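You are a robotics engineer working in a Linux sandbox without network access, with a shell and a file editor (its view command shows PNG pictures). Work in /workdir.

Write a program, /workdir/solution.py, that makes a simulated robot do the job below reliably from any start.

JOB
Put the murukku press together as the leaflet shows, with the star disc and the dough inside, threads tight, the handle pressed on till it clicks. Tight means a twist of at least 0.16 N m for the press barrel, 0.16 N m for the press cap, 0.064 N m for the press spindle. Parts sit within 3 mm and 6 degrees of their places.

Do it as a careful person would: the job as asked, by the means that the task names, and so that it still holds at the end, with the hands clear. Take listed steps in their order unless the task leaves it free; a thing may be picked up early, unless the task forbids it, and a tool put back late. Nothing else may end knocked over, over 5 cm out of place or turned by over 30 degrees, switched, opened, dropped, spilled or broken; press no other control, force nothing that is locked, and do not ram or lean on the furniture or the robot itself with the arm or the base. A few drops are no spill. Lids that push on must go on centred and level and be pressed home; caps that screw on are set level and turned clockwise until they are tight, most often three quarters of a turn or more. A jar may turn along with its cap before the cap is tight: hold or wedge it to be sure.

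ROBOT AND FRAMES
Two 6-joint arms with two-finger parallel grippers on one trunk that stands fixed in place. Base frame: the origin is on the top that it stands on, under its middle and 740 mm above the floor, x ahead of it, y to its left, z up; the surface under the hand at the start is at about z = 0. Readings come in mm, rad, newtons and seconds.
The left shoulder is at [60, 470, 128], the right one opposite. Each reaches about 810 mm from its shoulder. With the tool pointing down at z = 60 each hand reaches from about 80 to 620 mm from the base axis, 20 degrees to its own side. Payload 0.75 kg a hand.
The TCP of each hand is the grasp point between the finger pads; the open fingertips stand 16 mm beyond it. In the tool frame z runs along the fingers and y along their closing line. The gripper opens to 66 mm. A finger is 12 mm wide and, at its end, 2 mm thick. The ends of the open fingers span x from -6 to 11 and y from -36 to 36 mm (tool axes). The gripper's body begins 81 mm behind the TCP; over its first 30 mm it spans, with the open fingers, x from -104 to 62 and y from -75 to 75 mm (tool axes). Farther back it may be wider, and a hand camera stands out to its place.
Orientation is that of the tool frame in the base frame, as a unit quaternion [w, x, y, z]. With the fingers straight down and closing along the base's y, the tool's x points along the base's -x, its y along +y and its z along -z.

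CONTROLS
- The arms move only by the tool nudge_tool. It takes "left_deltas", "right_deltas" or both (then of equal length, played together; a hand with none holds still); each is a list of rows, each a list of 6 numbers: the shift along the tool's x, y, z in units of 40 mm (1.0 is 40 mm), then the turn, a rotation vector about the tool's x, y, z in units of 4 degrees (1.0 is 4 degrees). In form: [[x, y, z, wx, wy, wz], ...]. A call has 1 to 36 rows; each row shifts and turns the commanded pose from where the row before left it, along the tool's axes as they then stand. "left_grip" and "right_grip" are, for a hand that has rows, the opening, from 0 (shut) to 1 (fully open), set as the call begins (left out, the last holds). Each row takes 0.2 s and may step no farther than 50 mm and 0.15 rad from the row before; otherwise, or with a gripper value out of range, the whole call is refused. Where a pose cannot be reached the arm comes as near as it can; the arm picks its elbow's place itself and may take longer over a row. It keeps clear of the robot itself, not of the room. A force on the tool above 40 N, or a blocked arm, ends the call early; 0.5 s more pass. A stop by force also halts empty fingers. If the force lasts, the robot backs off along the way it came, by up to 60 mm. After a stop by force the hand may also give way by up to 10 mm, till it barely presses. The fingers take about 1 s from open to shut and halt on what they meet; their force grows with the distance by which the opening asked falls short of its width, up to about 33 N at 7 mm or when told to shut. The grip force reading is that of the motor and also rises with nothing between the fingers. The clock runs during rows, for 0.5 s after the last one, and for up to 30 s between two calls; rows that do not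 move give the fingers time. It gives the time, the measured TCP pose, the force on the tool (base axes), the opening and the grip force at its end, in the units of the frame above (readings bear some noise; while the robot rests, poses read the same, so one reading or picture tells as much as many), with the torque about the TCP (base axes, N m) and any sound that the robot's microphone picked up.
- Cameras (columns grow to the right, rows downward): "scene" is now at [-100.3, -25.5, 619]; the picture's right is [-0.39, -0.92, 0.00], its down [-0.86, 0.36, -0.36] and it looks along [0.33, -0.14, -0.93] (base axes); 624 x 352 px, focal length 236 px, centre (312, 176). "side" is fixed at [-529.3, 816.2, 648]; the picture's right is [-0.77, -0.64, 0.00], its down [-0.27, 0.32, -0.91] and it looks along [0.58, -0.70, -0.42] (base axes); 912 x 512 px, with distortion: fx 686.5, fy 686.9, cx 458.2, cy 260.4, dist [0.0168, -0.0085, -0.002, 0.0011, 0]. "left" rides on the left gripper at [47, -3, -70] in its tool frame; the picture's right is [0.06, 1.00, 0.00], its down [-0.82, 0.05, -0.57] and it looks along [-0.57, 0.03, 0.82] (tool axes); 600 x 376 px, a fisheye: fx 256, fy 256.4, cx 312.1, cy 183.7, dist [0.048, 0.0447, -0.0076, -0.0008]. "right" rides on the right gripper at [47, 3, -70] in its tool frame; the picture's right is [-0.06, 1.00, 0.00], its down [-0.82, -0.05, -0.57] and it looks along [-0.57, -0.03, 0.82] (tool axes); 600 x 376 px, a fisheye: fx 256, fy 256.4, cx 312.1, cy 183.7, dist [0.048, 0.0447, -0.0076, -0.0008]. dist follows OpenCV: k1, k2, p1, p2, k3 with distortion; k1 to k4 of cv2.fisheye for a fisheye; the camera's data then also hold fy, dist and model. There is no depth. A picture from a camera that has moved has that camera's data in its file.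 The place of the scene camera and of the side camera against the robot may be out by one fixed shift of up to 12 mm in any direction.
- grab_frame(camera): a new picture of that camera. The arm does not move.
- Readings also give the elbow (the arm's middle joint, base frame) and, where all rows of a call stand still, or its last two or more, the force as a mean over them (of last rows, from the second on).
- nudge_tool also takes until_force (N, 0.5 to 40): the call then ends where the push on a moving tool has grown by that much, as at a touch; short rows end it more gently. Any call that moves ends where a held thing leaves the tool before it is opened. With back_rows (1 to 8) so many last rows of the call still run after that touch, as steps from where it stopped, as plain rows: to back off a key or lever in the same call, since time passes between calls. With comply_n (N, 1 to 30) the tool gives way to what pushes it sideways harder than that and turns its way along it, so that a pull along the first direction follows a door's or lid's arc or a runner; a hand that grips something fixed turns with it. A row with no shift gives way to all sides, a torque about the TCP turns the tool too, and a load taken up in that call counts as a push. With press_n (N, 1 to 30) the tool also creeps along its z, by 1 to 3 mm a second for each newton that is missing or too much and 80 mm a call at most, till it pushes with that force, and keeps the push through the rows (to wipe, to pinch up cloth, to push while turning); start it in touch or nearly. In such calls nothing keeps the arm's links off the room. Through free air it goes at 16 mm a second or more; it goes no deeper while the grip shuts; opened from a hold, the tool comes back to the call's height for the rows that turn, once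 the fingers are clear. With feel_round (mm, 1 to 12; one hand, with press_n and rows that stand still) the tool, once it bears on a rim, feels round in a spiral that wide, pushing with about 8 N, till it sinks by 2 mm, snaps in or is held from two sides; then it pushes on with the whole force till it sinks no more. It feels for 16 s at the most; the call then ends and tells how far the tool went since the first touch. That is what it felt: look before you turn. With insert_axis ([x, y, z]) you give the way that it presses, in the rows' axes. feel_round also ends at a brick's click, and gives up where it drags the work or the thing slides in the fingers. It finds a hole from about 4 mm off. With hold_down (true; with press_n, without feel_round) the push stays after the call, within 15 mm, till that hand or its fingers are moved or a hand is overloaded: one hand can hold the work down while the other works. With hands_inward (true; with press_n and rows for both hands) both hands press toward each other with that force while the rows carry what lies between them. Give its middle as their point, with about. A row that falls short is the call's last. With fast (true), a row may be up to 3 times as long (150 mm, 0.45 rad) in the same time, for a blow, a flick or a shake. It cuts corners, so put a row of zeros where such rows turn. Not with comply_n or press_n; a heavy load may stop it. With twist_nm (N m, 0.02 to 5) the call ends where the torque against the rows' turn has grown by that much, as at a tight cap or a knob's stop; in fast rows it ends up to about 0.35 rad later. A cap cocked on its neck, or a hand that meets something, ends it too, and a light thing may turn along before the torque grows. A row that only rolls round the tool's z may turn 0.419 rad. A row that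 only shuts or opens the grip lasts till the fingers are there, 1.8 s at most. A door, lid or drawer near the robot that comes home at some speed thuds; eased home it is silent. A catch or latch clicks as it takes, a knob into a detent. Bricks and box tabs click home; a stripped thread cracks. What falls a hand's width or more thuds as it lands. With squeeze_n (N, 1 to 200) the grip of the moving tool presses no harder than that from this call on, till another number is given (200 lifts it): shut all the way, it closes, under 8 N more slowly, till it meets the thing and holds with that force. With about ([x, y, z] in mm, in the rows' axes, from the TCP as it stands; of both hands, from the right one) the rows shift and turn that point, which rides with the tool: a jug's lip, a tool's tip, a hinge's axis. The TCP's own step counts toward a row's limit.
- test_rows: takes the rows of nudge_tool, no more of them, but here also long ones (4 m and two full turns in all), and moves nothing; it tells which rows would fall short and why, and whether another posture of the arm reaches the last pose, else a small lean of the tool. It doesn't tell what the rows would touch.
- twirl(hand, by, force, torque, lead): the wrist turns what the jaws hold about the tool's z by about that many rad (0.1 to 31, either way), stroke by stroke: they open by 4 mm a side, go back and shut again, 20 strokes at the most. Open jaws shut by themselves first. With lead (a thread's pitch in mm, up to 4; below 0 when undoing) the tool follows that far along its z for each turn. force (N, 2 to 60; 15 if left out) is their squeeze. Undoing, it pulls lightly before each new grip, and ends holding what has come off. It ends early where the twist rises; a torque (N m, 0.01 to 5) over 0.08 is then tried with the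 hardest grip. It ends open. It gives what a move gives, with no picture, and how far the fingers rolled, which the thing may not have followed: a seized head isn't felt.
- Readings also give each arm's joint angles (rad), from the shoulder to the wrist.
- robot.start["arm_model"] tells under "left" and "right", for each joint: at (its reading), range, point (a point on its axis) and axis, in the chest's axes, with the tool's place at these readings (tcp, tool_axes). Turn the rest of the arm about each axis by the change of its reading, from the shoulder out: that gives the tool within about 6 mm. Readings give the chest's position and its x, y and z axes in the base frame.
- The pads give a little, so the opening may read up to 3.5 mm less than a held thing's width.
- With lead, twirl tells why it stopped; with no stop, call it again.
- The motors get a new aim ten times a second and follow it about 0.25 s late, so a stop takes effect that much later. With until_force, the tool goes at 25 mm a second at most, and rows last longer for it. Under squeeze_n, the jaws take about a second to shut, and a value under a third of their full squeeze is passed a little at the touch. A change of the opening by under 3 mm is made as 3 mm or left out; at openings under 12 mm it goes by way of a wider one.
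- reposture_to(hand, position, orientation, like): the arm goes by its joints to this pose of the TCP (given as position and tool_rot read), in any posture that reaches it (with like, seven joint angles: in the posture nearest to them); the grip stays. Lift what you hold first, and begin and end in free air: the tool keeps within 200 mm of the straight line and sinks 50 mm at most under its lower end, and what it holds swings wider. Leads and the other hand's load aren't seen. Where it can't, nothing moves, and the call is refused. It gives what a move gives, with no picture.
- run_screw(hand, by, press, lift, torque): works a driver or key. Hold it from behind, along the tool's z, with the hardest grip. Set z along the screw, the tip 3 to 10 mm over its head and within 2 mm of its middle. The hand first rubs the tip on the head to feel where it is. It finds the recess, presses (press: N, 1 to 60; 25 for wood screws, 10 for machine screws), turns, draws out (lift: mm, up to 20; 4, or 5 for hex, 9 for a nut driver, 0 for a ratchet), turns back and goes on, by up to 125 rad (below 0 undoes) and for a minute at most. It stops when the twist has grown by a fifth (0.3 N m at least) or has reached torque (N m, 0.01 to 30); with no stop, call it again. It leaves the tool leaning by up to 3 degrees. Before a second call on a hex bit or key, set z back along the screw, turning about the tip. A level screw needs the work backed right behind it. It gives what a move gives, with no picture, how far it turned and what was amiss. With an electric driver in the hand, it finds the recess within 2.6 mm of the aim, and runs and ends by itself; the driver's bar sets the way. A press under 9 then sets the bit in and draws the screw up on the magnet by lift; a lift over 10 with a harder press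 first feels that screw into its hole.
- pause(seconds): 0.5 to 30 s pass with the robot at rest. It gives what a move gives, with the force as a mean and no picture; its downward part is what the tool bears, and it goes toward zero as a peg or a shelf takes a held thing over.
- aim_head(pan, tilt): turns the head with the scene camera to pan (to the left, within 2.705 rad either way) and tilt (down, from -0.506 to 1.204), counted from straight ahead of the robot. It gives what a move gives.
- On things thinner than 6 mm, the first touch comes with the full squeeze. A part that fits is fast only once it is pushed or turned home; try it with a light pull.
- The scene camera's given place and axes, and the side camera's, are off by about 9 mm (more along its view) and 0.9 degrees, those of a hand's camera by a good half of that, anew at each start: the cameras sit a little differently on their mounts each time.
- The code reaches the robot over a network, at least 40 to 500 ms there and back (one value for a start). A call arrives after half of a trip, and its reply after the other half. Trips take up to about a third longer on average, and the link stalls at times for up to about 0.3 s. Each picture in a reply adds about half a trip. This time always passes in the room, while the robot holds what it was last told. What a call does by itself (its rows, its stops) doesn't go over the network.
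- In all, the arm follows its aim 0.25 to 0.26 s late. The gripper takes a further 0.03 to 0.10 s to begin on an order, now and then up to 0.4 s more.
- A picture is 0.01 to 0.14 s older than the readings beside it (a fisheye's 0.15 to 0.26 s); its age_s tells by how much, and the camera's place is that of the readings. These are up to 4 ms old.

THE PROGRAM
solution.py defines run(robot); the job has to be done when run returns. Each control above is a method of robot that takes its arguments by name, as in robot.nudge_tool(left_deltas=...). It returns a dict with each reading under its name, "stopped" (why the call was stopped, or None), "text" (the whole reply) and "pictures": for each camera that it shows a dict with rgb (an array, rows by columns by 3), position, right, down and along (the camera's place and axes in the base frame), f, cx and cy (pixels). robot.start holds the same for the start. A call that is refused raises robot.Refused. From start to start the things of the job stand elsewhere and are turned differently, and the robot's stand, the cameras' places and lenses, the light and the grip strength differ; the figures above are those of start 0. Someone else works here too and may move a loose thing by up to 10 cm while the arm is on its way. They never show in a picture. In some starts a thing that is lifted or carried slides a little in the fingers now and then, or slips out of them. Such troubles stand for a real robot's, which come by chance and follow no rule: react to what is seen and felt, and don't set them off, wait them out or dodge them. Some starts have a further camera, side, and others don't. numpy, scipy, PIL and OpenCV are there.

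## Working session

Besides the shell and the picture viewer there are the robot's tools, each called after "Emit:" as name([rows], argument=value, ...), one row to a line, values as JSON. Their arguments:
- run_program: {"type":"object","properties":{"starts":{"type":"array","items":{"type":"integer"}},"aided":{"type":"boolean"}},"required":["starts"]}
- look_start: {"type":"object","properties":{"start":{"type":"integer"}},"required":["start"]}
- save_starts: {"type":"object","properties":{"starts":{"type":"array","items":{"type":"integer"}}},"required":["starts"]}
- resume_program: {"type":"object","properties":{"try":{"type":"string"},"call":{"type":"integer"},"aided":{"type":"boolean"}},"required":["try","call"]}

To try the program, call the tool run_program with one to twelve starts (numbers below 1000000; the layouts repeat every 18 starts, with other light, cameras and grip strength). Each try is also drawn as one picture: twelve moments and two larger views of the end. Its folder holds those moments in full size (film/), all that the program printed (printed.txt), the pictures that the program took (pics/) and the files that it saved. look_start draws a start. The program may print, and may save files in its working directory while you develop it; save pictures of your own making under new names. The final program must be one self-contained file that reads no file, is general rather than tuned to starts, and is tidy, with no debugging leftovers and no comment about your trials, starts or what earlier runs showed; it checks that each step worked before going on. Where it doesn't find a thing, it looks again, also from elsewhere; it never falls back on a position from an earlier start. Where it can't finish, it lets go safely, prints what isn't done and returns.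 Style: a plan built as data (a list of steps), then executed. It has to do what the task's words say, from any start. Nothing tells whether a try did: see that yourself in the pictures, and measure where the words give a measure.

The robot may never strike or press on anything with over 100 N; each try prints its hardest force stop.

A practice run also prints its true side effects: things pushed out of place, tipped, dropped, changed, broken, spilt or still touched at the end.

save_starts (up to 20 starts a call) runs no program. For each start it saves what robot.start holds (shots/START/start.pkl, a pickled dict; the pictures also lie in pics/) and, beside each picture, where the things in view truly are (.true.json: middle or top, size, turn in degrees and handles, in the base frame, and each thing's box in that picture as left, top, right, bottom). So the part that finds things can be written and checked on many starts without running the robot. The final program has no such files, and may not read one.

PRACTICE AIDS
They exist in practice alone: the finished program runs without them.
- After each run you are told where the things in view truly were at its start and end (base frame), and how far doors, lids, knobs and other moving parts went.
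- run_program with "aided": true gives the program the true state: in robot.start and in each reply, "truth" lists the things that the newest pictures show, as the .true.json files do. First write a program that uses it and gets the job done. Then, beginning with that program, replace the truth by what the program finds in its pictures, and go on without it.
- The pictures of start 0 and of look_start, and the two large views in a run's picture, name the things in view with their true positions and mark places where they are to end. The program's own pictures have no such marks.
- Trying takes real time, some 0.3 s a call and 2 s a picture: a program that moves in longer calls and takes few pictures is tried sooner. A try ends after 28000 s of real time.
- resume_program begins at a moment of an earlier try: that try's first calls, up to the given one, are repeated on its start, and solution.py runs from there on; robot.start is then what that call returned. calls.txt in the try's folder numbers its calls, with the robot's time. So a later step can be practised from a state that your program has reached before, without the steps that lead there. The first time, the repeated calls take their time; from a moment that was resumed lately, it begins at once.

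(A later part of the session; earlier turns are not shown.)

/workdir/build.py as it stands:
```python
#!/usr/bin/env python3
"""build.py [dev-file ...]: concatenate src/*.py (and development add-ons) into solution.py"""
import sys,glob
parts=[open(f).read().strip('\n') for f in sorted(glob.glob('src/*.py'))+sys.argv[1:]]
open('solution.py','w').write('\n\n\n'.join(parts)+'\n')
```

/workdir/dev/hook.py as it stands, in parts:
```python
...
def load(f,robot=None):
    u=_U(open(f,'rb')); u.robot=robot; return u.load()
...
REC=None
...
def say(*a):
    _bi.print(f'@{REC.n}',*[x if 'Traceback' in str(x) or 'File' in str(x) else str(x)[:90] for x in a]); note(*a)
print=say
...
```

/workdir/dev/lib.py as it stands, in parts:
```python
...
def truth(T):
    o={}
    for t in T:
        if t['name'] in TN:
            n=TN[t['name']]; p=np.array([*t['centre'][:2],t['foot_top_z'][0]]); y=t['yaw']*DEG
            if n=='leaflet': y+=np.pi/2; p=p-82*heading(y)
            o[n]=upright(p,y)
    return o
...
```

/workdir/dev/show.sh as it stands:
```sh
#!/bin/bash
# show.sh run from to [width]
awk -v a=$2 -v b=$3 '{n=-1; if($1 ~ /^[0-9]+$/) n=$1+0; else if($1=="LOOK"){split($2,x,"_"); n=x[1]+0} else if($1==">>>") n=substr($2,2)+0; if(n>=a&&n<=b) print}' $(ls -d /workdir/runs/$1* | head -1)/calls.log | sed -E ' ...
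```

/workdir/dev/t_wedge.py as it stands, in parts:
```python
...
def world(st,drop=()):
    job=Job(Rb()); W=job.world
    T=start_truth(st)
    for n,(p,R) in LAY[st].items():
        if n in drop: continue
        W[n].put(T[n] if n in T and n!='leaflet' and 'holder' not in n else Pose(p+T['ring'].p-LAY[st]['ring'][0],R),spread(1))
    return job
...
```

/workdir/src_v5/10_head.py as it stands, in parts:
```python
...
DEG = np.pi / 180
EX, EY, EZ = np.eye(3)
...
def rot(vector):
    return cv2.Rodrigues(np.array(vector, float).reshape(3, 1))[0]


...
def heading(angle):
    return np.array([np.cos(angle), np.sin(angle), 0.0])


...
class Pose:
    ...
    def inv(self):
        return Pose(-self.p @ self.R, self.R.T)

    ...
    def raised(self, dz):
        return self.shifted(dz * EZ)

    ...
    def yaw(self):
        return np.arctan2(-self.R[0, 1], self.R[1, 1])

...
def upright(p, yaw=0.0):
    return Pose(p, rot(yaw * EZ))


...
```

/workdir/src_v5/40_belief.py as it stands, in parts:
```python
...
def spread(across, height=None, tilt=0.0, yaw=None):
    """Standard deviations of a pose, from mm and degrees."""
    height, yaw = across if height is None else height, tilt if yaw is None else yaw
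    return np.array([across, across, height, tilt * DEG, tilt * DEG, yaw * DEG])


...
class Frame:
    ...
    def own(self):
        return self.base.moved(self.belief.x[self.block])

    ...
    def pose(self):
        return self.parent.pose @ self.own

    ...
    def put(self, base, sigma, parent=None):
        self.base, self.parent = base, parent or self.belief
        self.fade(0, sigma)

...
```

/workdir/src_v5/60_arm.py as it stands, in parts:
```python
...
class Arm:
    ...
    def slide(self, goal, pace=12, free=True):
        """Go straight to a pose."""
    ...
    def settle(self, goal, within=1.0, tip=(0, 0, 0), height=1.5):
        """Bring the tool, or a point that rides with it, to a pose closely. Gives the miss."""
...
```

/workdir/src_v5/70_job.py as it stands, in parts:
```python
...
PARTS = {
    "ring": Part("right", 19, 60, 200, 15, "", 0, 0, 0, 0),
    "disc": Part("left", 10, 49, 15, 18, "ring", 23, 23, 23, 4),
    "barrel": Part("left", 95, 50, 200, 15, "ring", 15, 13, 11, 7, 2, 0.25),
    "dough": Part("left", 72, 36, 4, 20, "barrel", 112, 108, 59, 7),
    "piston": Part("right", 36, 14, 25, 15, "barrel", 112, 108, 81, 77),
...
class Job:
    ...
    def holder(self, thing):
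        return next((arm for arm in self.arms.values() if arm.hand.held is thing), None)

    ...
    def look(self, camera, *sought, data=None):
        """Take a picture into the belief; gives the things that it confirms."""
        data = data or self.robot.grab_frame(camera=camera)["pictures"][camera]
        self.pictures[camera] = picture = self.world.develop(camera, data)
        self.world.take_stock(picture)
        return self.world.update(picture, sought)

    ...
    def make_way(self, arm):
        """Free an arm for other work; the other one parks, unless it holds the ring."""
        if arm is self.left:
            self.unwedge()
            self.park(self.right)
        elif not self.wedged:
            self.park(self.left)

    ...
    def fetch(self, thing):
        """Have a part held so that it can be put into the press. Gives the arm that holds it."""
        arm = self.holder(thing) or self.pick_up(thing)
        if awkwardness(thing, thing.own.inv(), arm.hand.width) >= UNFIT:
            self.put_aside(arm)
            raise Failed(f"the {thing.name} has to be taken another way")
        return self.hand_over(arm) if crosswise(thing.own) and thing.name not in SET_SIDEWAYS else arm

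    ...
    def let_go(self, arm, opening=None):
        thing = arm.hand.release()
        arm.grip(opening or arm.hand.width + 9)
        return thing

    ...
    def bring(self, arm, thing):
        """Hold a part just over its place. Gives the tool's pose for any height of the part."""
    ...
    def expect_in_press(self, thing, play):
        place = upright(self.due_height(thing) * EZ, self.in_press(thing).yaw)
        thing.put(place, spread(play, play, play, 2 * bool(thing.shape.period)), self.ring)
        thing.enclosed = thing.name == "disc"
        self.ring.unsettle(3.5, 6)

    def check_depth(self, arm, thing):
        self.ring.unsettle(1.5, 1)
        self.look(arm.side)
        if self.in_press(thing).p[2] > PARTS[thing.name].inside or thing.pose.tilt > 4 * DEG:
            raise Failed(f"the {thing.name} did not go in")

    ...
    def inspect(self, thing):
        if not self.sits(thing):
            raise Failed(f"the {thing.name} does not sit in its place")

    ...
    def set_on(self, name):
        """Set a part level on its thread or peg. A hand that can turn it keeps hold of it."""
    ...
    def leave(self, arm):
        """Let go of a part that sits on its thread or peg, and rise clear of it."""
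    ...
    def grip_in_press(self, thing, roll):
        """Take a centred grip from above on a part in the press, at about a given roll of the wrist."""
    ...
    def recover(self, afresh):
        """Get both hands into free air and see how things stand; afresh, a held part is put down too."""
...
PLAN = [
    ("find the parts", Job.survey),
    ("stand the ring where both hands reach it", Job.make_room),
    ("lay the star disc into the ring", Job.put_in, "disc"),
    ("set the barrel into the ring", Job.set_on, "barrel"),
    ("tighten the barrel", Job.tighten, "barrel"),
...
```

```bash
cd /workdir && cat > dev/t_dough.py <<'E'
import glob,re,pickle,numpy as np,sys
from scipy.spatial.transform import Rotation as R
np.set_printoptions(precision=1,suppress=True,linewidth=200)
for d in sorted(glob.glob('runs/0[2-9]*')):
    try: L=open(d+'/calls.log').read()
    except: continue
    b=re.findall(r'>>> @(\d+) bring dough .*doug@\d+ \[(-?\d+), (-?\d+)\] yaw(-?\d+) z(\d+) t(\d+) ring@\d+ \[(-?\d+), (-?\d+)\]',L)
    i=re.findall(r'>>> @(\d+) inspect dough .*doug@\d+ \[(-?\d+), (-?\d+)\] yaw(-?\d+) z(\d+) t(\d+) ring@\d+ \[(-?\d+), (-?\d+)\]',L)
    if not b or not i: continue
    b=np.array(b[-1],float); i=np.array(i[-1],float)
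    C=pickle.load(open(d+'/calls.pkl','rb'))
    c=[c for c in C if b[0]<c[0]<i[0] and 'left_grip' in c[2]]
    if not c: continue
    k=C.index(c[0]); q=c[0][3]['left_tool_rot']; M=R.from_quat([*q[1:],q[0]]).as_matrix()
    T=lambda v:(np.r_[v,0]@M)[:2]
    print(d[5:],'before',T(b[1:3]-b[6:8]),'after',T(i[1:3]-i[6:8]),'|%.1f|'%np.hypot(*(i[1:3]-i[6:8])),'dyaw',i[3]-b[3],'t',b[5],'w',C[k-1][3]['left_width'],c[0][3]['left_width'],'move',(np.array(c[0][3]['left_position'])-C[k-1][3]['left_position'])@M, 'g',C[k-1][3]['left_gripper_force'])
E
python dev/t_dough.py; grep -n '"dough"\|"barrel"\|"disc"\|"piston"' src/30_shapes.py; grep -n -A28 'def hand_shape' src/30_shapes.py
```

```text
024_start0 before [ 0.4 -2.2] after [ 2.6 -1.8] |3.2| dyaw -1.0 t 0.0 w 33.5 44.5 move [0. 0. 0.] g 3.3
024_start2 before [0.2 1. ] after [-1.   0.2] |1.0| dyaw -25.0 t 0.0 w 32.5 44.5 move [ 2.  -0.8  0.3] g 4.9
024_start5 before [-0.6  0.8] after [ 0.6 -0.8] |1.0| dyaw 2.0 t 0.0 w 32.1 44.0 move [1.1 0.6 1. ] g 5.1
025_start0 before [ 0.7 -1.2] after [-1.5 -1.6] |2.2| dyaw -1.0 t 0.0 w 32.8 43.8 move [0. 0. 0.] g 4.5
025_start2 before [ 0.7 -0.7] after [ 0.1 -2.8] |2.8| dyaw 3.0 t 0.0 w 32.8 43.7 move [0. 0. 0.] g 4.5
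025_start5 before [0. 0.] after [-2.5  1.9] |3.2| dyaw 4.0 t 0.0 w 32.1 44.1 move [0. 0. 0.] g 5.3
026_start1 before [ 0.1 -2. ] after [ 2.  -0.9] |2.2| dyaw 4.0 t 0.0 w 32.0 43.9 move [0.8 0.3 0.1] g 5.1
026_start10 before [-0.  1.] after [-0.  1.] |1.0| dyaw 1.0 t 0.0 w 33.0 44.0 move [-0.7  0.3 -0.3] g 4.7
026_start3 before [-1.3 -0.6] after [ 1.  -3.5] |3.6| dyaw -7.0 t 0.0 w 32.2 44.2 move [ 0.4 -0.8  0.1] g 4.5
026_start4 before [0.3 1. ] after [-0.1  3.2] |3.2| dyaw -1.0 t 0.0 w 33.0 44.0 move [ 0.2 -0.2 -0. ] g 3.3
026_start6 before [-1. -1.] after [ 2.  -1.1] |2.2| dyaw -1.0 t 0.0 w 34.2 44.2 move [ 0.7 -0.2  0.2] g 2.3
026_start7 before [1. 0.] after [-2.1  1.9] |2.8| dyaw 3.0 t 0.0 w 33.8 43.7 move [0. 0. 0.] g 2.9
026_start8 before [ 1. -1.] after [-2. -1.] |2.2| dyaw -4.0 t 0.0 w 32.2 44.2 move [-0.9  0.3  0.8] g 4.9
028_start11 before [0. 0.] after [-1.4  2.4] |2.8| dyaw 3.0 t 0.0 w 32.5 43.8 move [-1.5  0.8  0.1] g 4.1
028_start12 before [1.3 0.7] after [ 0.9 -2.8] |3.0| dyaw 1.0 t 179.0 w 32.0 44.1 move [0.  0.1 0.1] g 5.4
028_start14 before [0. 0.] after [ 2. -0.] |2.0| dyaw 2.0 t 0.0 w 32.5 44.4 move [0.  0.3 0. ] g 4.6
028_start15 before [-0.7 -1.2] after [-0.3  1. ] |1.0| dyaw -2.0 t 0.0 w 31.9 43.8 move [ 0.2  0.6 -0. ] g 5.7
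028_start16 before [-0.9 -0.4] after [-2.2  2.3] |3.2| dyaw 10.0 t 0.0 w 32.8 43.8 move [1.3 0.1 0.3] g 4.6
028_start17 before [0. 0.] after [-3.3  1.3] |3.6| dyaw 2.0 t 0.0 w 32.5 44.5 move [ 1.3 -0.2  1.7] g 4.2
029_start0 before [0. 0.] after [-0.9 -0.5] |1.0| dyaw -1.0 t 0.0 w 33.6 42.6 move [0. 0. 0.] g 2.8
030_start18 before [ 0.9 -0.5] after [ 2.1 -2.4] |3.2| dyaw 2.0 t 0.0 w 32.5 41.5 move [-0.  -0.   0.1] g 5.0
030_start19 before [ 1.1 -0.9] after [-1.2  2.9] |3.2| dyaw -3.0 t 0.0 w 33.1 42.1 move [0.4 0.  0. ] g 2.8
030_start20 before [ 1.  -0.2] after [0. 0.] |0.0| dyaw -1.0 t 0.0 w 32.8 41.8 move [0. 0. 0.] g 4.1
030_start24 before [-0. -1.] after [-0. -1.] |1.0| dyaw -4.0 t 1.0 w 33.0 42.0 move [ 1.3 -0.4  0.4] g 4.0
030_start27 before [0. 0.] after [0. 0.] |0.0| dyaw 0.0 t 0.0 w 33.8 42.8 move [0.1 1.  0.1] g 3.0
030_start29 before [0.3 1. ] after [ 1.4 -2.4] |2.8| dyaw 2.0 t 0.0 w 32.5 41.4 move [0. 0. 0.] g 4.6
030_start31 before [ 0.2 -1. ] after [ 0.5 -1.9] |2.0| dyaw 0.0 t 0.0 w 32.0 41.0 move [1.5 0.4 0.1] g 4.5
030_start33 before [ 0.2 -1. ] after [-2.4  1.4] |2.8| dyaw 14.0 t 0.0 w 32.7 41.6 move [-0.2 -0.4  0.5] g 4.0
137:    "disc": Shape(
140:    "barrel": Shape(
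145:    "dough": Shape(
148:        [("dough", circle(6, 70.4, 6), circle(12, 70.4, 12)), ("dough|wood", circle(19.1, 45), circle(19.1, 20)),
150:    "piston": Shape(
214:    "disc": [((0, 70, 0), "brass")],
215:    "barrel": [((0, 90, 0), "steel", BARREL_MARKS)],
216:    "dough": [((0, 90, 0), "dough")],
217:    "piston": [((0, turn, 0), "red") for turn in (90, 137)],
257:def hand_shape(width):
258-    """The gripper in the tool's axes."""
259-    def finger(x0, x1, y0, y1, z0, z1):
260-        return [Box((x0, width / 2 + y0, z0), (x1, width / 2 + y1, z1)),
261-                Box((x0, -width / 2 - y1, z0), (x1, -width / 2 - y0, z1))]
262-    return Shape(0, finger(-5, 11, 0, 6, 2, 16) + finger(-10, 14, 0, 13, -12, 2) + finger(-16, 17, 0, 21, -27, -12)
263-                 + finger(-24, 20, 4, 32, -50, -27) + finger(-27, 20, 6, 42, -81, -50)
264-                 + [Box((-35, -75, -112), (25, 75, -81)), Box((-110, -22, -145), (-20, 22, -95)),
265-                    Box((25, -16, -100), (62, 16, -64)), Box((-32, -34, -235), (32, 34, -112))])
266-
267-
268-ARM_BASE = Shape(0, [Tube(0, 105, 0, 25), Tube(0, 75, 0, 230), Box((-200, -65, 0), (0, 65, 75))])
269-MAST = Shape(0, [Tube(0, 50, 0, 44), Tube(0, 38, 44, 105),
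270-                 Box((-19, -19, -10), (19, 19, 520), Pose((-15, 0, 105), rot(-18.2 * DEG * EY)))])
```

```bash
cd /workdir && dev/show.sh 030_start29 205 219 260; dev/show.sh 030_start19 163 175 260; ls shots/0/pics; python -c "
import json
for t in json.load(open('shots/0/pics/000_scene.true.json'))['things'][:4]: print(t)" | cut -c1-500
```

```text
205 {left: 8} t=482.9 p=[155.2,-23.9,183.0] f=[0.1,-4.1,0.6] w=32.5 g=4.5 
206 {left: 5} t=484.8 p=[154.7,-23.4,185.1] f=[1.0,-1.1,-1.4] w=32.5 g=4.7 
  L207_left d=0.4/0.2 doug:0.81[-1.2,1.6,-0.5] barr:0.50[-0.6,2.4,-0.2] hand:0.97[2.6,2.9,-0.4] cap:0.90[1.9,1.1,-0.5] ring:0.95[-0.5,2.1,0.4]
208 {left: 5} t=487.5 p=[155.6,-24.5,184.3] f=[0.8,-2.3,-0.5] w=32.5 g=4.7 
>>> @208 bring dough est[  0.1  -0.6 114.3] t0.0 y179 turned=0.00 | doug@208 [154, -28] yaw-121 z115 t0 ring@208 [153, -28] yaw76 z0 t0
209 {left: 6} t=489.5 p=[155.8,-23.4,171.8] f=[1.9,-5.1,-0.1] w=32.5 g=4.9 
  L210_left d=0.2/0.3 doug:0.82[-0.8,2.3,0.2] barr:0.65[-0.7,2.7,-0.2] hand:0.99[3.3,3.0,-0.4] cap:0.90[2.5,0.8,-0.5] ring:0.98[-0.7,2.3,0.4]
211 {left: 13} t=493.9 p=[152.5,-23.6,130.9] f=[-0.1,0.2,-0.5] w=32.5 g=5.0 
212 {left: 5} t=495.7 p=[152.5,-21.5,127.1] f=[-0.1,-1.3,-0.8] w=32.5 g=4.6 
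213 {left: 1, left_grip: 0.63, sq: 200} t=496.9 p=[152.5,-21.5,127.1] f=[0.0,-0.5,0.6] w=41.4 g=0.0 
214 {left: 2} t=498.1 p=[152.5,-21.5,127.1] f=[0.3,0.2,0.3] w=41.4 g=0.0 
215 {left: 15} t=502.0 p=[151.0,-21.0,208.4] f=[-0.5,0.8,-0.2] w=41.4 g=0.0 
216 {left: 7} t=504.3 p=[147.2,-48.2,155.1] f=[0.6,-1.5,0.2] w=41.4 g=0.0 
  L217_left d=0.2/0.2 barr:0.82[-0.2,2.9,-0.2] doug:0.70[0.3,3.0,-0.7]MOVED[3,1,-1][-2,-2,0] cap:0.93[2.4,0.9,-0.5] hand:0.99[3.3,3.0,-0.4]
>>> @217 inspect dough est[3.2 0.6 5.9] t3.0 y178 turned=0.00 | doug@217 [151, -26] yaw-119 z7 t0 ring@217 [153, -28] yaw76 z0 t0
>>> @217 STEP put the piston onto the dough t=504.3 cpu=40
  L218_scene d=0.1/0.0 cap:0.69[2.4,0.9,-0.5] hand:0.92[3.3,3.0,-0.4] pist:0.86[1.4,1.3,-0.9] ring:0.85[0.2,2.7,0.5]
219 {left: 22} t=512.5 p=[155.3,271.5,232.2] f=[-0.8,0.8,-0.3] w=41.4 g=0.1 
  L163_left d=0.3/0.3 doug:0.77[4.7,-0.5,1.4] cap:0.67[2.9,-1.1,-0.2] spin:0.94[3.4,-1.1,-0.5] barr:0.51[3.3,0.6,-0.1] ring:0.83[3.2,0.5,0.5] MISS hand(m0.77,c0.6)
164 {left: 8} t=343.3 p=[119.0,-7.1,192.8] f=[-0.6,-1.5,-0.8] w=33.1 g=3.4 
  L165_left d=0.3/0.3 doug:0.80[4.2,0.5,0.7] cap:0.72[3.2,-1.1,-0.2] barr:0.67[3.3,0.8,-0.2] spin:0.94[3.7,-1.0,-0.5] ring:0.76[3.2,0.5,0.5] hand:1.00[2.7,-0.5,-0.3]
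>>> @165 bring dough est[  0.7   0.7 115.2] t0.1 y-154 turned=0.00 | doug@165 [113, -13] yaw-126 z114 t0 ring@165 [114, -14] yaw-116 z0 t0
166 {left: 7} t=346.0 p=[119.4,-7.7,180.7] f=[0.9,-4.6,-0.7] w=33.1 g=3.3 
  L167_left d=0.3/0.1 doug:0.76[4.7,-0.2,2.0] cap:0.71[3.4,-1.0,-0.2] spin:0.96[3.8,-0.9,-0.5] barr:0.68[3.3,0.8,-0.2] ring:0.76[3.2,0.4,0.5] MISS hand(m0.58,c0.3)
168 {left: 13} t=349.7 p=[118.8,-7.8,140.7] f=[0.8,-1.1,0.5] w=33.1 g=2.6 
169 {left: 5} t=351.3 p=[118.8,-8.0,139.0] f=[0.1,0.8,-0.4] w=33.1 g=2.8 
170 {left: 1, left_grip: 0.64, sq: 200} t=352.3 p=[118.8,-7.6,139.0] f=[-0.8,1.6,-0.4] w=42.1 g=0.1 
171 {left: 2} t=353.3 p=[118.8,-7.6,139.0] f=[0.1,2.2,-0.6] w=42.1 g=0.0 
172 {left: 15} t=356.8 p=[119.4,-3.7,220.8] f=[0.4,3.7,-2.1] w=42.1 g=0.1 
173 {left: 8} t=359.1 p=[120.3,-33.0,165.4] f=[-0.8,3.4,-1.1] w=42.1 g=0.0 
  L174_left d=0.9/0.2 barr:0.68[3.9,0.9,-0.2] cap:0.73[3.4,-1.1,-0.2] doug:0.62[3.0,0.3,0.3] spin:0.87[3.8,-1.0,-0.5] MISS hand(m0.59,c0.4)
>>> @174 inspect dough est[-0.3 -2.2  6.8] t0.6 y-153 turned=0.00 | doug@174 [117, -16] yaw-129 z7 t0 ring@174 [114, -15] yaw-115 z0 t0
>>> @174 STEP put the piston onto the dough t=359.1 cpu=34
  L175_scene d=0.2/0.0 cap:0.59[3.4,-1.2,-0.2] hand:1.00[3.0,-0.5,-0.3] pist:0.92[2.4,-0.9,-0.8] spin:1.00[3.9,-1.0,-0.5] barr:0.96[4.3,0.9,-0.2] ring:0.94[4.2,0.5,0.5]
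000_left.json
000_left.png
000_left.true.json
000_right.json
000_right.png
000_right.true.json
000_scene.json
000_scene.png
000_scene.true.json
000_side.json
000_side.png
000_side.true.json
{'name': 'press foot ring', 'centre': [119.0, -76.0, 12.0], 'size': [124.0, 60.0, 24.0], 'yaw': -119.0, 'tilt': 0, 'foot_top_z': [0.0, 24.0], 'box': [273, 175, 320, 197]}
{'name': 'star disc', 'centre': [66.0, 207.0, 28.0], 'size': [49.0, 49.0, 3.0], 'yaw': -91.0, 'tilt': 0, 'foot_top_z': [26.0, 29.0], 'box': [183, 236, 204, 258]}
{'name': 'roll of dough', 'centre': [239.0, 274.0, 40.0], 'size': [38.0, 38.0, 70.0], 'yaw': -86.0, 'tilt': 0, 'foot_top_z': [5.0, 75.0], 'box': [133, 181, 164, 203]}
{'name': 'press piston', 'centre': [68.0, -217.0, 16.0], 'size': [42.0, 42.0, 31.0], 'yaw': -105.0, 'tilt': 0, 'foot_top_z': [0.0, 31.0], 'box': [344, 174, 360, 191]}
```

```bash
cd /workdir && sed -n 1,212p src/30_shapes.py
```

```text
# ---------------------------------------------------------------------------------------------
# The things: origin at the middle of the underside, z along the axis
# ---------------------------------------------------------------------------------------------

def rim(radius, z, hole=False, frame=Pose()):
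    """A circular edge. Outlines give points and tangents that have the material on their left."""
    def outline(eye, spacing):
        points = circle(radius, z, int(np.clip(2 * np.pi * radius / spacing, 10, 80)))
        tangents = unit(np.cross(EZ, points)) * np.sign(frame.local(eye)[2] - z) * (-1 if hole else 1)
        return frame @ points, tangents @ frame.R.T
    return outline


def wall(radius, low, high, frame=Pose(), flare=0.0):
    """The two side lines of a cylinder as the eye sees them; flare widens it toward its high end."""
    def outline(eye, spacing):
        eye = frame.local(eye)
        away, abreast = np.hypot(*eye[:2]), radius + flare * (eye[2] - low) / (high - low)
        if away < 1.25 * abs(abreast):
            return np.zeros((0, 3)), np.zeros((0, 3))
        seen = (high - low) * away / norm(eye - (low + high) / 2 * EZ)
        count = int(np.clip(seen / spacing, 1, 25))
        shares = (np.arange(count)[:, None] + 0.5) / count
        points, tangents = [], []
        for side in (1, -1):
            out = heading(np.arctan2(eye[1], eye[0]) + side * np.arccos(abreast / away))
            along = flare * out + (high - low) * EZ
            points.append(radius * out + low * EZ + shares * along)
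            tangents.append(np.tile(side * unit(along), (count, 1)))
        return frame @ np.vstack(points), np.vstack(tangents) @ frame.R.T
    return outline


def line(a, b):
    a, b = np.array(a, float), np.array(b, float)

    def outline(eye, spacing):
        count = int(np.clip(norm(b - a) / spacing / 1.3, 2, 25))
        return a + np.outer((np.arange(count) + 0.5) / count, b - a), np.tile(unit(b - a), (count, 1))
    return outline


def chain(*corners):
    return [line(a, b) for a, b in zip(corners, corners[1:])]


def half_turned(corners):
    return [(-x, -y, z) for x, y, z in corners]


class Shape:
    """Solids hide and obstruct, outlines are fitted to edges, patches are matched by colour.

    Patches off the solids tell what lies round the thing where it rests, which is in the pose
    given by rest, turned about the vertical. It looks the same again after a turn by period.
    """

    def __init__(self, height, solids, outlines=(), patches=(), period=None, rest=Pose()):
        self.height, self.solids, self.outlines, self.period, self.rest = height, solids, outlines, period, rest
        self.middle = height / 2 * EZ
        self.patches = [(material, np.vstack(points)) for material, *points in patches]
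        self.own = [patch for patch in self.patches if self.distance(patch[1]).mean() < 1.5]

    def cuts(self, a, b, skin=0.3):
        return np.any([solid.cuts(a, b, skin) for solid in self.solids], axis=0)

    def distance(self, points):
        return np.min([solid.distance(points) for solid in self.solids], axis=0)

    def surface(self):
        return np.vstack([solid.surface() for solid in self.solids])

    def bounds(self):
        return self.surface.min(0) - 4, self.surface.max(0) + 4

    def swing(self, pose):
        """Steps, in its own axes, that shift it along the table's axes and turn it about them at its middle."""
        return twists(self.middle, pose.R.T)

    def gap(self, points, far=40):
        """Least distance of the points from the shape, up to far."""
        near = points[((points > self.bounds[0] - far) & (points < self.bounds[1] + far)).all(1)]
        return self.distance(near).min(initial=far) if len(near) else far


class Squashed(Shape):
    """A soft thing's shape, narrowed along its y."""

    def __init__(self, shape, ratio):
        self.scale = np.array([1, ratio, 1])
        super().__init__(shape.height, shape.solids, [functools.partial(self._outline, o) for o in shape.outlines],
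                         [(material, points * self.scale) for material, points in shape.own])

    def _outline(self, outline, eye, spacing):
        points, tangents = outline(eye / self.scale, spacing)
        return points * self.scale, unit(tangents * self.scale)

    def cuts(self, a, b, skin=0.3):
        return super().cuts(a / self.scale, b / self.scale, skin)


def board(length, extras=()):
    x, y = length / 2, 40
    corners = [(x, y), (-x, y), (-x, -y), (x, -y), (x, y)]
    along = np.linspace(8 - x, x - 8, 9)
    return Shape(
        10, [Box((-x, -y, 0), (x, y, 10)), *extras],
        [edge for z in (0, 10) for edge in chain(*[c + (z,) for c in corners])],
        [("wood", lattice(along, [-33, 33], [10])),
         ("wood", lattice([6 - x, x - 6], [-30, -22, 22, 30], [10])),
         ("table", lattice(along, [-50, 50], [3])),
         ("table", lattice([-x - 10, x + 10], [-25, 0, 25], [3]))], period=np.pi)


WING_TOP = [(33, -4, 15), (54, -4, 24), (62, -4, 20), (62, 4, 20), (54, 4, 24), (33, 4, 15)]
WING_SLOPE = Pose((54, 0, 24), rot(-23.2 * DEG * EY))
BAR = [Pose((0, 0, 23.4), rot(turn * DEG * EY)) for turn in (90, -90)]
SOCKET = Pose((-75, 0, 12))
PEG = Tube(0, 3.5, 10, 22, Pose((40, 0, 0)))
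LEAFLET_FACE = Pose((0, 0, 0), rot(31 * DEG * EY))

SHAPES = {
    "ring": Shape(
        15,
        [Tube(25.4, 30, 0, 12), Tube(28, 30, 12, 15), Tube(17.5, 30, 0, 4)]
        + [solid for turn in (Pose(), upright((0, 0, 0), np.pi)) for solid in (
            Box((30, -4, 0), (62, 4, 14), turn), Box((-25, -4, -10), (0, 4, 0), turn @ WING_SLOPE),
            Box((48, -4, 0), (62, 4, 20), turn))],
        [rim(30, 15), rim(30, 0), rim(17.5, 4, hole=True), wall(30, 1, 14),
         *chain(*WING_TOP), *chain(*half_turned(WING_TOP))],
        [("brass", circle(21, 4.4, 12), circle(28.8, 15.4), circle(30.4, 8)),
         ("brass", [(s * x, 0, z) for s in (1, -1) for x, z in ((38, 18), (45, 21), (52, 24), (57, 23))]),
         ("table|brass", circle(9, 2, 8)),
         ("table", lattice([-48, 48], [-16, 16], [8]), lattice([-16, 0, 16], [-39, 39], [6]))], period=np.pi),
    "disc": Shape(
        3, [Tube(0, 24.5, 0, 3)], [rim(24.5, 3), rim(24.5, 0)],
        [("yellow", circle(14, 3, 10), circle(20.5, 3)), ("table|wood|grey|dark", circle(30, 1))]),
    "barrel": Shape(
        105, [Tube(23.2, 25, 0, 91), Tube(23.2, 24.3, 91, 105)],
        [rim(23.2, 105.2, hole=True), rim(24.3, 105.3), wall(25.1, 10, 88), rim(25, 0)],
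        [("dark", circle(8, 105, 8), circle(17, 105, 14)), ("lit", circle(24, 105.4, 24)),
         ("cool", circle(24, 105.4)), ("lit", circle(33, 105))]),
    "dough": Shape(
        70, [Tube(0, 18.7, 4, 66), Tube(0, 14.9, 0, 70)],
        [rim(18.7, 66), rim(14.9, 70.3), rim(18.7, 4), wall(18.8, 5, 64)],
        [("dough", circle(6, 70.4, 6), circle(12, 70.4, 12)), ("dough|wood", circle(19.1, 45), circle(19.1, 20)),
         ("bright", circle(9, 72, 10)), ("cool", circle(27, 66), circle(30, 6))]),
    "piston": Shape(
        31, [Tube(0, 21, 0, 18), Tube(0, 7, 18, 31)], [rim(21, 18), rim(21, 0), wall(21, 1, 17), rim(7, 31)],
        [("red", circle(11, 18.4, 8), circle(17, 18.4, 14)), ("cool", circle(27, 15))]),
    "cap": Shape(
        26, [Tube(25.5, 28.5, 0, 15), Tube(4.5, 28.5, 12, 15), Tube(4.5, 10, 15, 23), Tube(7, 10, 23, 26)],
        [rim(28.5, 15), rim(28.8, 0), wall(28.8, 1, 14), rim(10, 26), rim(7, 26, hole=True)],
        [("brass", circle(24, 15.4)), ("brass", circle(14, 15.4, 12)), ("table|dark", circle(36, 12))]),
    "spindle": Shape(
        101, [Tube(0, 3.3, 0, 72.4), Tube(0, 10.8, 72.4, 87.2), Tube(0, 4, 87.2, 97), Tube(0, 2.7, 97, 101)],
        [rim(10.8, 87.2), rim(10.8, 72.4), wall(11, 73, 86), wall(3.3, 3, 70), wall(4.1, 88, 96), rim(2.7, 101),
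         rim(3.1, -0.1)],
        [("grey", circle(6.5, 87.6, 8), circle(9, 87.6, 12)), ("table|wood|brass", circle(15.5, 84))]),
    "handle": Shape(
        32, [Tube(0, 8.8, 0, 16)] + [solid for half in BAR for solid in (
            Tube(0, 7.4, 0, 50, half), Tube(0, 8.4, 0, 6, half), Tube(0, 8.5, 42, 50, half), Tube(0, 6, 50, 55, half))],
        [rim(8.9, 0), wall(8.9, 1, 11)] + [outline for half in BAR for outline in (
            wall(8.9, 0, 20, half, -1.6), wall(7.3, 20, 50, half, 1.6), wall(8.9, 50, 55, half, -2.9),
            rim(6, 55, frame=half))],
        [("brown", lattice(np.linspace(-36, 36, 7), [-3, 3], [32.4])),
         ("brown", lattice([-50, -46, 46, 50], [-2, 2], [32.4])),
         ("table|wood|grey", lattice([-44, -28, 28, 44], [-15, 15], [24])),
         ("table|wood|grey", lattice([-63, 63], [-3, 3], [24]))], period=np.pi),
    "saucer": Shape(12, [Tube(0, 44, 0, 5), Tube(44, 54, 7, 8.5), Tube(54, 61.1, 10.5, 12)], [rim(61.1, 12)],
                    [("grey", circle(44, 9), circle(55, 12.4)), ("table", circle(69, 10))]),
    "disc holder": board(250, [Tube(0, 12, 10, 26, Pose((x, 0, 0))) for x in (-83, 0, 83)]
                         + [Tube(0, 24.5, 26, 28.5, Pose((x, 0, 0))) for x in (-83, 83)]),
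    "spindle holder": board(220, [Tube(4.5, 14, -2, 26, SOCKET), PEG]),
    "leaflet": Shape(
        0, [Box((0, -210, 0), (5, 210, 310), LEAFLET_FACE), Box((0, -210, 0), (190, 210, 4))], [],
        [("white", LEAFLET_FACE @ lattice([-1], np.linspace(-196, 196, 11), [14])),
         ("table", lattice([-14], np.linspace(-196, 196, 11), [0])),
         ("white", LEAFLET_FACE @ lattice([-1], [-196, 196], [14, 40, 70, 100])),
         ("table|dark", LEAFLET_FACE @ lattice([-1], [-228, 228], [10, 30, 55, 80]))], period=2 * np.pi),
}


class Toppled(Shape):
    """A part in a pose that it may land in. Its patches are what shows of it, and round it, from above."""

    def __init__(self, shape, turn, material, marks=()):
        turn = rot(np.array(turn) * DEG)
        low, high = (shape.surface @ turn.T).min(0), (shape.surface @ turn.T).max(0)
        rest = Pose(-np.r_[(low + high)[:2] / 2, low[2]], turn)
        xs, ys = (np.arange(-int(size / 2) - 10, size / 2 + 10) for size in (high - low)[:2])
        points = lattice(xs, ys, [0])
        for step in 2.0 ** np.arange(6, -1, -1):
            probes = points + step * EZ
            points[shape.cuts(rest.local(probes), rest.local(probes + 200 * EZ), 0), 2] += step
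        covered = (points[:, 2] > 0).astype(np.uint8).reshape(len(xs), len(ys))
        depth, away = (cv2.distanceTransform(mask, cv2.DIST_L2, 3).ravel() for mask in (covered, 1 - covered))
        points[:, 2] = np.where(depth > 0, points[:, 2] + 1.2, (high - low)[2] / 2)
        random = np.random.default_rng(0)
        patches = [(kind, rest.local(random.permutation(points[chosen & (side * points[:, 0] > 0)])[:24]))
                   for kind, chosen in ((material, depth > 2), ("~" + material, (away > 6) & (away < 9)))
                   for side in (1, -1)]
        super().__init__(shape.height, shape.solids, [*shape.outlines, *marks], patches, 2 * np.pi, rest)


WING_BOTTOM = [(31, 4, 0), (62, 4, 0), (62, -4, 0), (31, -4, 0)]
BARREL_MARKS = [rim(25.1, 7.5), rim(24.5, 97)]
BARREL_GROOVES = 70.5, 89.5     # they tell its upper end from its lower one
CAP_MARKS = [rim(25.5, -0.2, hole=True), rim(4.5, 11.7, hole=True)]
LANDINGS = {
```

```bash
cd /workdir && cat src/40_belief.py | sed -n 1,140p
```

```text
# ---------------------------------------------------------------------------------------------
# Estimation
# ---------------------------------------------------------------------------------------------

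def spread(across, height=None, tilt=0.0, yaw=None):
    """Standard deviations of a pose, from mm and degrees."""
    height, yaw = across if height is None else height, tilt if yaw is None else yaw
    return np.array([across, across, height, tilt * DEG, tilt * DEG, yaw * DEG])


class Belief:
    """Mean and covariance of all that is estimated. It also serves as the frame of the table."""

    pose = Pose()

    def __init__(self):
        self.x, self.P = np.zeros(0), np.zeros((0, 0))

    def add(self, sigma):
        self.x = np.r_[self.x, np.zeros(len(sigma))]
        self.P = block_diag(self.P, np.diag(np.square(sigma)))
        return slice(len(self.x) - len(sigma), len(self.x))

    def jacobian(self):
        return np.zeros((6, len(self.x)))

    def update(self, evidence, prior=None):
        """Kalman step from a prior; each item is (Jacobian, information, gradient) at the present mean."""
        x, P = prior or (self.x, self.P)
        information, pull = np.zeros_like(P), np.zeros_like(x)
        for J, N, gradient in evidence:
            information += J.T @ N @ J
            pull += J.T @ (N @ J @ (self.x - x) - gradient)
        P = np.linalg.solve(np.eye(len(x)) + P @ information, P)
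        self.x, self.P = x + P @ pull, (P + P.T) / 2


class Frame:
    """An estimated pose: a small correction of a base pose, in the axes of a parent frame."""

    def __init__(self, belief, base=None, sigma=np.zeros(6), parent=None):
        self.belief, self.block = belief, belief.add(sigma)
        self.base, self.parent = base, parent or belief

    @property
    def own(self):
        return self.base.moved(self.belief.x[self.block])

    @property
    def pose(self):
        return self.parent.pose @ self.own

    def jacobian(self):
        J, parent = self.parent.jacobian(), self.parent.pose
        J[:, self.block] += twists(parent @ self.own.p, parent.R)
        return J

    def relative(self, other):
        """Jacobian of this frame's motion against another, in this frame's axes."""
        pose = self.pose
        return np.linalg.solve(twists(pose.p, pose.R), self.jacobian() - other.jacobian())

    def fade(self, keep, sigma):
        belief = self.belief
        belief.x[self.block] *= keep
        belief.P[self.block] *= keep
        belief.P[:, self.block] *= keep
        belief.P[self.block, self.block] += np.diag(np.square(sigma))

    def put(self, base, sigma, parent=None):
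        self.base, self.parent = base, parent or self.belief
        self.fade(0, sigma)

    def loosen(self, sigma, about=(0, 0, 0)):
        """Add doubt in this frame's axes; the turns are about its point given by about."""
        self.doubt(twists(np.array(about, float)) * sigma)

    def doubt(self, steps):
        """Add independent doubts, one for each column of steps in this frame's axes."""
        G = np.kron(np.eye(2), self.own.R) @ steps
        self.belief.P[self.block, self.block] += G @ G.T

    def attach(self, parent):
        """Hang this frame on another one without changing what is known of it."""
        belief, pose = self.belief, self.pose
        F = np.eye(len(belief.x))
        F[self.block] = np.linalg.solve(twists(pose.p, parent.pose.R), self.jacobian() - parent.jacobian())
        belief.P = F @ belief.P @ F.T
        belief.x[self.block] = 0
        self.base, self.parent = parent.pose.inv() @ pose, parent

    def observe(self, other, pose, steps):
        """Take in that this frame has the given pose in the other, but for doubts given as for doubt."""
        error = (other.pose @ pose).step_to(self.pose).reshape(2, 3) @ self.pose.R
        N = np.linalg.inv(steps @ steps.T)
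        self.belief.update([(self.relative(other), N, N @ error.ravel())])


class Thing(Frame):
    def __init__(self, belief, name, shape):
        super().__init__(belief)
        self.name, self.shape = name, shape
        self.as_found = True    # what lies round it still looks as its shape tells
        self.enclosed = False   # shut away in the press
        self.missed = False     # the last picture of its place did not show it
        self.fallen = False     # it may lie anyhow

    @property
    def top(self):
        return self.pose @ (self.shape.height * EZ)

    @property
    def middle(self):
        return self.pose @ self.shape.middle

    def unsettle(self, across, turn=0):
        """Add the doubt that it may have been pushed along the table."""
        self.fade(1, spread(across, 0, 0, turn * bool(self.shape.period)))


class Sight:
    """What one picture should show of one thing. Points are in the thing's axes."""

    def __init__(self, thing, picture, camera, blockers, shape=None, pose=None):
        self.thing, self.picture, self.camera = thing, picture, camera
        shape, pose = shape or thing.shape, pose or thing.pose
        self.view = camera.pose.inv() @ pose
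        eye = self.view.inv().p
        self.pixel = norm(eye - shape.middle) / picture.focal[0]
        outlines = [outline(eye, 3 * self.pixel) for outline in shape.outlines] + [(np.zeros((0, 3)),) * 2]
        X, T = (np.vstack(part) for part in zip(*outlines))
        patches = shape.patches if thing.as_found else shape.own
        points = np.vstack([X] + [p for _, p in patches])
        seen = picture.shows(picture.project(self.view @ points))
        if seen.any():
            seen &= ~shape.cuts(points, eye[None])
            # What lies round a toppled thing tells nothing where another thing shows behind it.
            around = np.concatenate([np.zeros(len(X), bool)] + [np.full(len(p), m.startswith("~")) for m, p in patches])
            for other, at in blockers:
                if other is not shape:
```

```bash
cd /workdir && sed -n 1,95p src/10_head.py
```

```text
"""Assemble the murukku press: ring, star disc, barrel, dough, piston, cap, spindle, handle.

The joint readings are some degrees off, so one filter estimates the arms' errors, the cameras'
mounts and the poses of all things from the outlines that the pictures show. The job itself is
the list PLAN at the end of this file. Units are mm, rad and N; z points up.
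"""
import contextlib
import functools
import itertools
import types
import typing

import cv2
import numpy as np
from scipy.linalg import block_diag
from scipy.optimize import linprog
from scipy.spatial.transform import Rotation

DEG = np.pi / 180
EX, EY, EZ = np.eye(3)
SIDE = {"left": 1, "right": -1}


class Failed(Exception):
    """A step did not work out."""


# ---------------------------------------------------------------------------------------------
# Geometry
# ---------------------------------------------------------------------------------------------

def rot(vector):
    return cv2.Rodrigues(np.array(vector, float).reshape(3, 1))[0]


def rotvec(matrix):
    return Rotation.from_matrix(matrix).as_rotvec()


def norm(v):
    return np.linalg.norm(v, axis=-1)


def unit(v):
    return v / (norm(v)[..., None] + 1e-12)


def wrap(angle, period=2 * np.pi):
    return (angle + period / 2) % period - period / 2


def heading(angle):
    return np.array([np.cos(angle), np.sin(angle), 0.0])


def ramp(x, zero, one):
    return np.clip((x - zero) / (one - zero), 0, 1)


def twists(point, axes=np.eye(3)):
    """Twists (velocity at the origin, turn) of shifts along axes and turns about them at point."""
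    return np.block([[axes, np.cross(point, axes.T).T], [np.zeros((3, 3)), axes]])


class Pose:
    def __init__(self, p=(0, 0, 0), R=np.eye(3)):
        self.p, self.R = np.array(p, float), R

    def __matmul__(self, other):
        if isinstance(other, Pose):
            return Pose(self.p + self.R @ other.p, self.R @ other.R)
        return np.asarray(other) @ self.R.T + self.p

    def local(self, points):
        return (points - self.p) @ self.R

    def inv(self):
        return Pose(-self.p @ self.R, self.R.T)

    def shifted(self, shift):
        return Pose(self.p + shift, self.R)

    def raised(self, dz):
        return self.shifted(dz * EZ)

    def moved(self, step):
        return Pose(self.p + step[:3], rot(step[3:]) @ self.R)

    def step_to(self, other):
        return np.r_[other.p - self.p, rotvec(other.R @ self.R.T)]

    @property
    def yaw(self):
        return np.arctan2(-self.R[0, 1], self.R[1, 1])
```

```bash
cd /workdir && cat > dev/e_dough.py <<'E'
# repeated drops of the dough into the loosely set barrel
CONDS=[(0,0,72,59),(2.2,0,72,59),(0,0,78,51),(-2.2,2.2,72,59)]
NDROP=8
def _tr(n): return np.array(REC.truth[n][1]['centre'],float), REC.truth[n][1]['yaw'], REC.truth[n][1]['tilt'], REC.truth[n][0]
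def drop(job,lean,b,grasp,rest,way):
    W=job.world; thing=W['dough']; part=PARTS['dough']
    arm=job.holder(thing); job.make_way(arm)
    goal=job.bring(arm,thing); d=heading(way)
    def g(h):
        p=goal(h)@thing.own
        return Pose(p.p+b*d,rot(lean*DEG*np.cross(EZ,d))@p.R)@thing.own.inv()
    arm.slide(goal(part.entry-10),4,free=False); job.check_depth(arm,thing)
    arm.slide(g(rest+3),6,free=False)
    job.look(arm.side)
    arm.settle(g(rest),0.5,tip=thing.own.p)
    job.look(arm.side)
    c0,y0,t0,n0=_tr('dough'); cb=_tr('barrel')[0]; rel=thing.pose; e0=rel.p-W['barrel'].pose.p; ax=rel.R[:,2]/DEG; ty_=arm.hand.pose.yaw
    job.let_go(arm); job.expect_in_press(thing,2.5)
    arm.slide(arm.hand.pose.raised(part.entry-rest+25))
    job.inspect(thing)
    c1,y1,t1,n1=_tr('dough'); cb1=_tr('barrel')[0]
    open('drops.txt','a').write(repr(dict(lean=lean,b=b,grasp=grasp,rest=rest,way=round(way/DEG),mid0=(c0-cb).tolist(),z0=c0[2]-35,t0=t0,y0=y0,est=e0.round(1).tolist(),ax=ax[:2].round(1).tolist(),tool=round(ty_/DEG),after=(c1-cb1).tolist(),t1=t1,y1=y1,disc=_tr('disc')[1],est1=(thing.middle-W['barrel'].pose.p).round(1).tolist(),fresh=n1==REC.n))+'\n')
def take_barrel(job):
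    W=job.world; barrel=W['barrel']
    job.make_way(job.right)
    job.grip_in_press(barrel,0)
    del job.turned[barrel]
    job.right.slide(job.right.hand.pose.raised(85),8,free=False)
    d=W['dough']; d.put(upright(d.pose.p,0),spread(2,1,.3)); d.enclosed=False; d.as_found=False
def get_dough(job,grasp):
    PARTS['dough']=PARTS['dough']._replace(grasp=grasp)
    job.fetch(job.world['dough'])
def put_barrel(job):
    job.make_way(job.right); job.set_on('barrel'); job.leave(job.right)
def _exp(job):
    rng=np.random.default_rng(int(1000*abs(job.right.links.read[0]))+int(abs(job.ring.pose.p[0]*100)))
    k0=rng.integers(len(CONDS))
    for k in range(NDROP):
        c=CONDS[(k+k0)%len(CONDS)]
        if k: take_barrel(job)
        for _ in range(3):
            try: get_dough(job,c[2]); break
            except Failed as e: say(e); job.recover(False)
        if k: put_barrel(job)
        drop(job,*c,rng.integers(8)*45*DEG)
PLAN[4:]=[('experiment',_exp)]
_co2=carry_out
def carry_out(job,title,*a):
    if title=='experiment':
        try: _exp(job)
        except Failed as e: say(e)
        return True
    return _co2(job,title,*a)
E
./build.py dev/hook.py dev/e_dough.py && python -c "import solution"
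```

```text
(no output)
```

Emit:
run_program(starts=[19,24], aided=true)

```text
start 19: the program ran to its end; ended at 1047 s after 547 calls; force stops 0; side effects: mp barrel is still touched; picture: runs/031_start19/film.png
truly, at the start (base frame, mm): press foot ring middle [113.0, -11.0, 12.0], turned -106.0 degrees; star disc middle [30.0, 237.0, 28.0], turned -95.0 degrees; roll of dough middle [325.0, 174.0, 40.0], turned -81.0 degrees; press piston middle [40.0, -187.0, 16.0], turned -79.0 degrees; press barrel middle [223.0, 17.0, 53.0], turned -96.0 degrees; press cap middle [67.0, -269.0, 13.0], turned -88.0 degrees; press spindle middle [159.0, -195.0, 63.0], turned -78.0 degrees; press handle middle [183.0, -308.0, 28.0], turned -78.0 degrees; murukku press leaflet middle [416.0, -160.0, 133.0], turned -96.0 degrees; steel saucer middle [325.0, 174.0, 6.0], turned -81.0 degrees; spindle holder middle [174.0, -268.0, 19.0], turned -78.0 degrees; ribbon disc middle [23.0, 154.0, 28.0], turned -95.0 degrees; disc holder middle [30.0, 237.0, 13.0], turned -95.0 degrees; fine-hole disc middle [37.0, 319.0, 28.0], turned -95.0 degrees
truly, at the end (base frame, mm): press foot ring middle [106.0, -32.0, 12.0], turned -104.0 degrees; star disc middle [105.0, -32.0, 6.0], turned 42.0 degrees; roll of dough middle [150.0, 242.0, 35.0], turned -13.0 degrees; press piston middle [40.0, -187.0, 16.0], turned -79.0 degrees; press barrel middle [137.0, -279.0, 185.0], turned -21.0 degrees; press cap middle [67.0, -269.0, 13.0], turned -88.0 degrees; press spindle middle [159.0, -195.0, 63.0], turned -78.0 degrees; press handle middle [183.0, -308.0, 28.0], turned -78.0 degrees; spindle holder middle [174.0, -268.0, 19.0], turned -78.0 degrees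; fine-hole disc middle [37.0, 319.0, 28.0], turned -95.0 degrees; disc holder middle [30.0, 237.0, 13.0], turned -95.0 degrees; ribbon disc middle [23.0, 154.0, 28.0], turned -95.0 degrees; steel saucer middle [325.0, 174.0, 6.0], turned -81.0 degrees; murukku press leaflet middle [416.0, -160.0, 133.0], turned -96.0 degrees
@547 the dough slipped out of the left hand
@547 The press is assembled.

start 24: the program ran to its end; ended at 274 s after 135 calls; force stops 0; side effects: none; picture: runs/031_start24/film.png
truly, at the start (base frame, mm): press foot ring middle [104.0, 12.0, 12.0], turned -81.0 degrees; star disc middle [20.0, 223.0, 28.0], turned -85.0 degrees; roll of dough middle [177.0, 268.0, 40.0], turned -89.0 degrees; press piston middle [67.0, -160.0, 16.0], turned -66.0 degrees; press barrel middle [131.0, 130.0, 53.0], turned -103.0 degrees; press cap middle [-29.0, -282.0, 13.0], turned -60.0 degrees; press spindle middle [203.0, -135.0, 63.0], turned -88.0 degrees; press handle middle [207.0, -250.0, 28.0], turned -88.0 degrees; murukku press leaflet middle [366.0, 98.0, 133.0], turned -91.0 degrees; spindle holder middle [205.0, -210.0, 19.0], turned -88.0 degrees; steel saucer middle [177.0, 268.0, 6.0], turned -89.0 degrees; ribbon disc middle [27.0, 141.0, 28.0], turned -85.0 degrees; disc holder middle [20.0, 223.0, 13.0], turned -85.0 degrees; fine-hole disc middle [14.0, 306.0, 28.0], turned -85.0 degrees
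truly, at the end (base frame, mm): press foot ring middle [105.0, 5.0, 12.0], turned -82.0 degrees; star disc middle [105.0, 4.0, 6.0], turned 60.0 degrees; roll of dough middle [105.0, 6.0, 42.0], turned -117.0 degrees; press piston middle [67.0, -160.0, 16.0], turned -66.0 degrees; press barrel middle [105.0, 5.0, 64.0], turned -121.0 degrees; press cap middle [-29.0, -282.0, 13.0], turned -60.0 degrees; press spindle middle [203.0, -135.0, 63.0], turned -88.0 degrees; press handle middle [207.0, -250.0, 28.0], turned -88.0 degrees; ribbon disc middle [27.0, 141.0, 28.0], turned -85.0 degrees; steel saucer middle [177.0, 268.0, 6.0], turned -89.0 degrees; fine-hole disc middle [14.0, 306.0, 28.0], turned -85.0 degrees; disc holder middle [20.0, 223.0, 13.0], turned -85.0 degrees; murukku press leaflet middle [366.0, 98.0, 133.0], turned -91.0 degrees; spindle holder middle [205.0, -210.0, 19.0], turned -88.0 degrees
@135 the barrel slipped out of the right hand
@135 The press is assembled.
```

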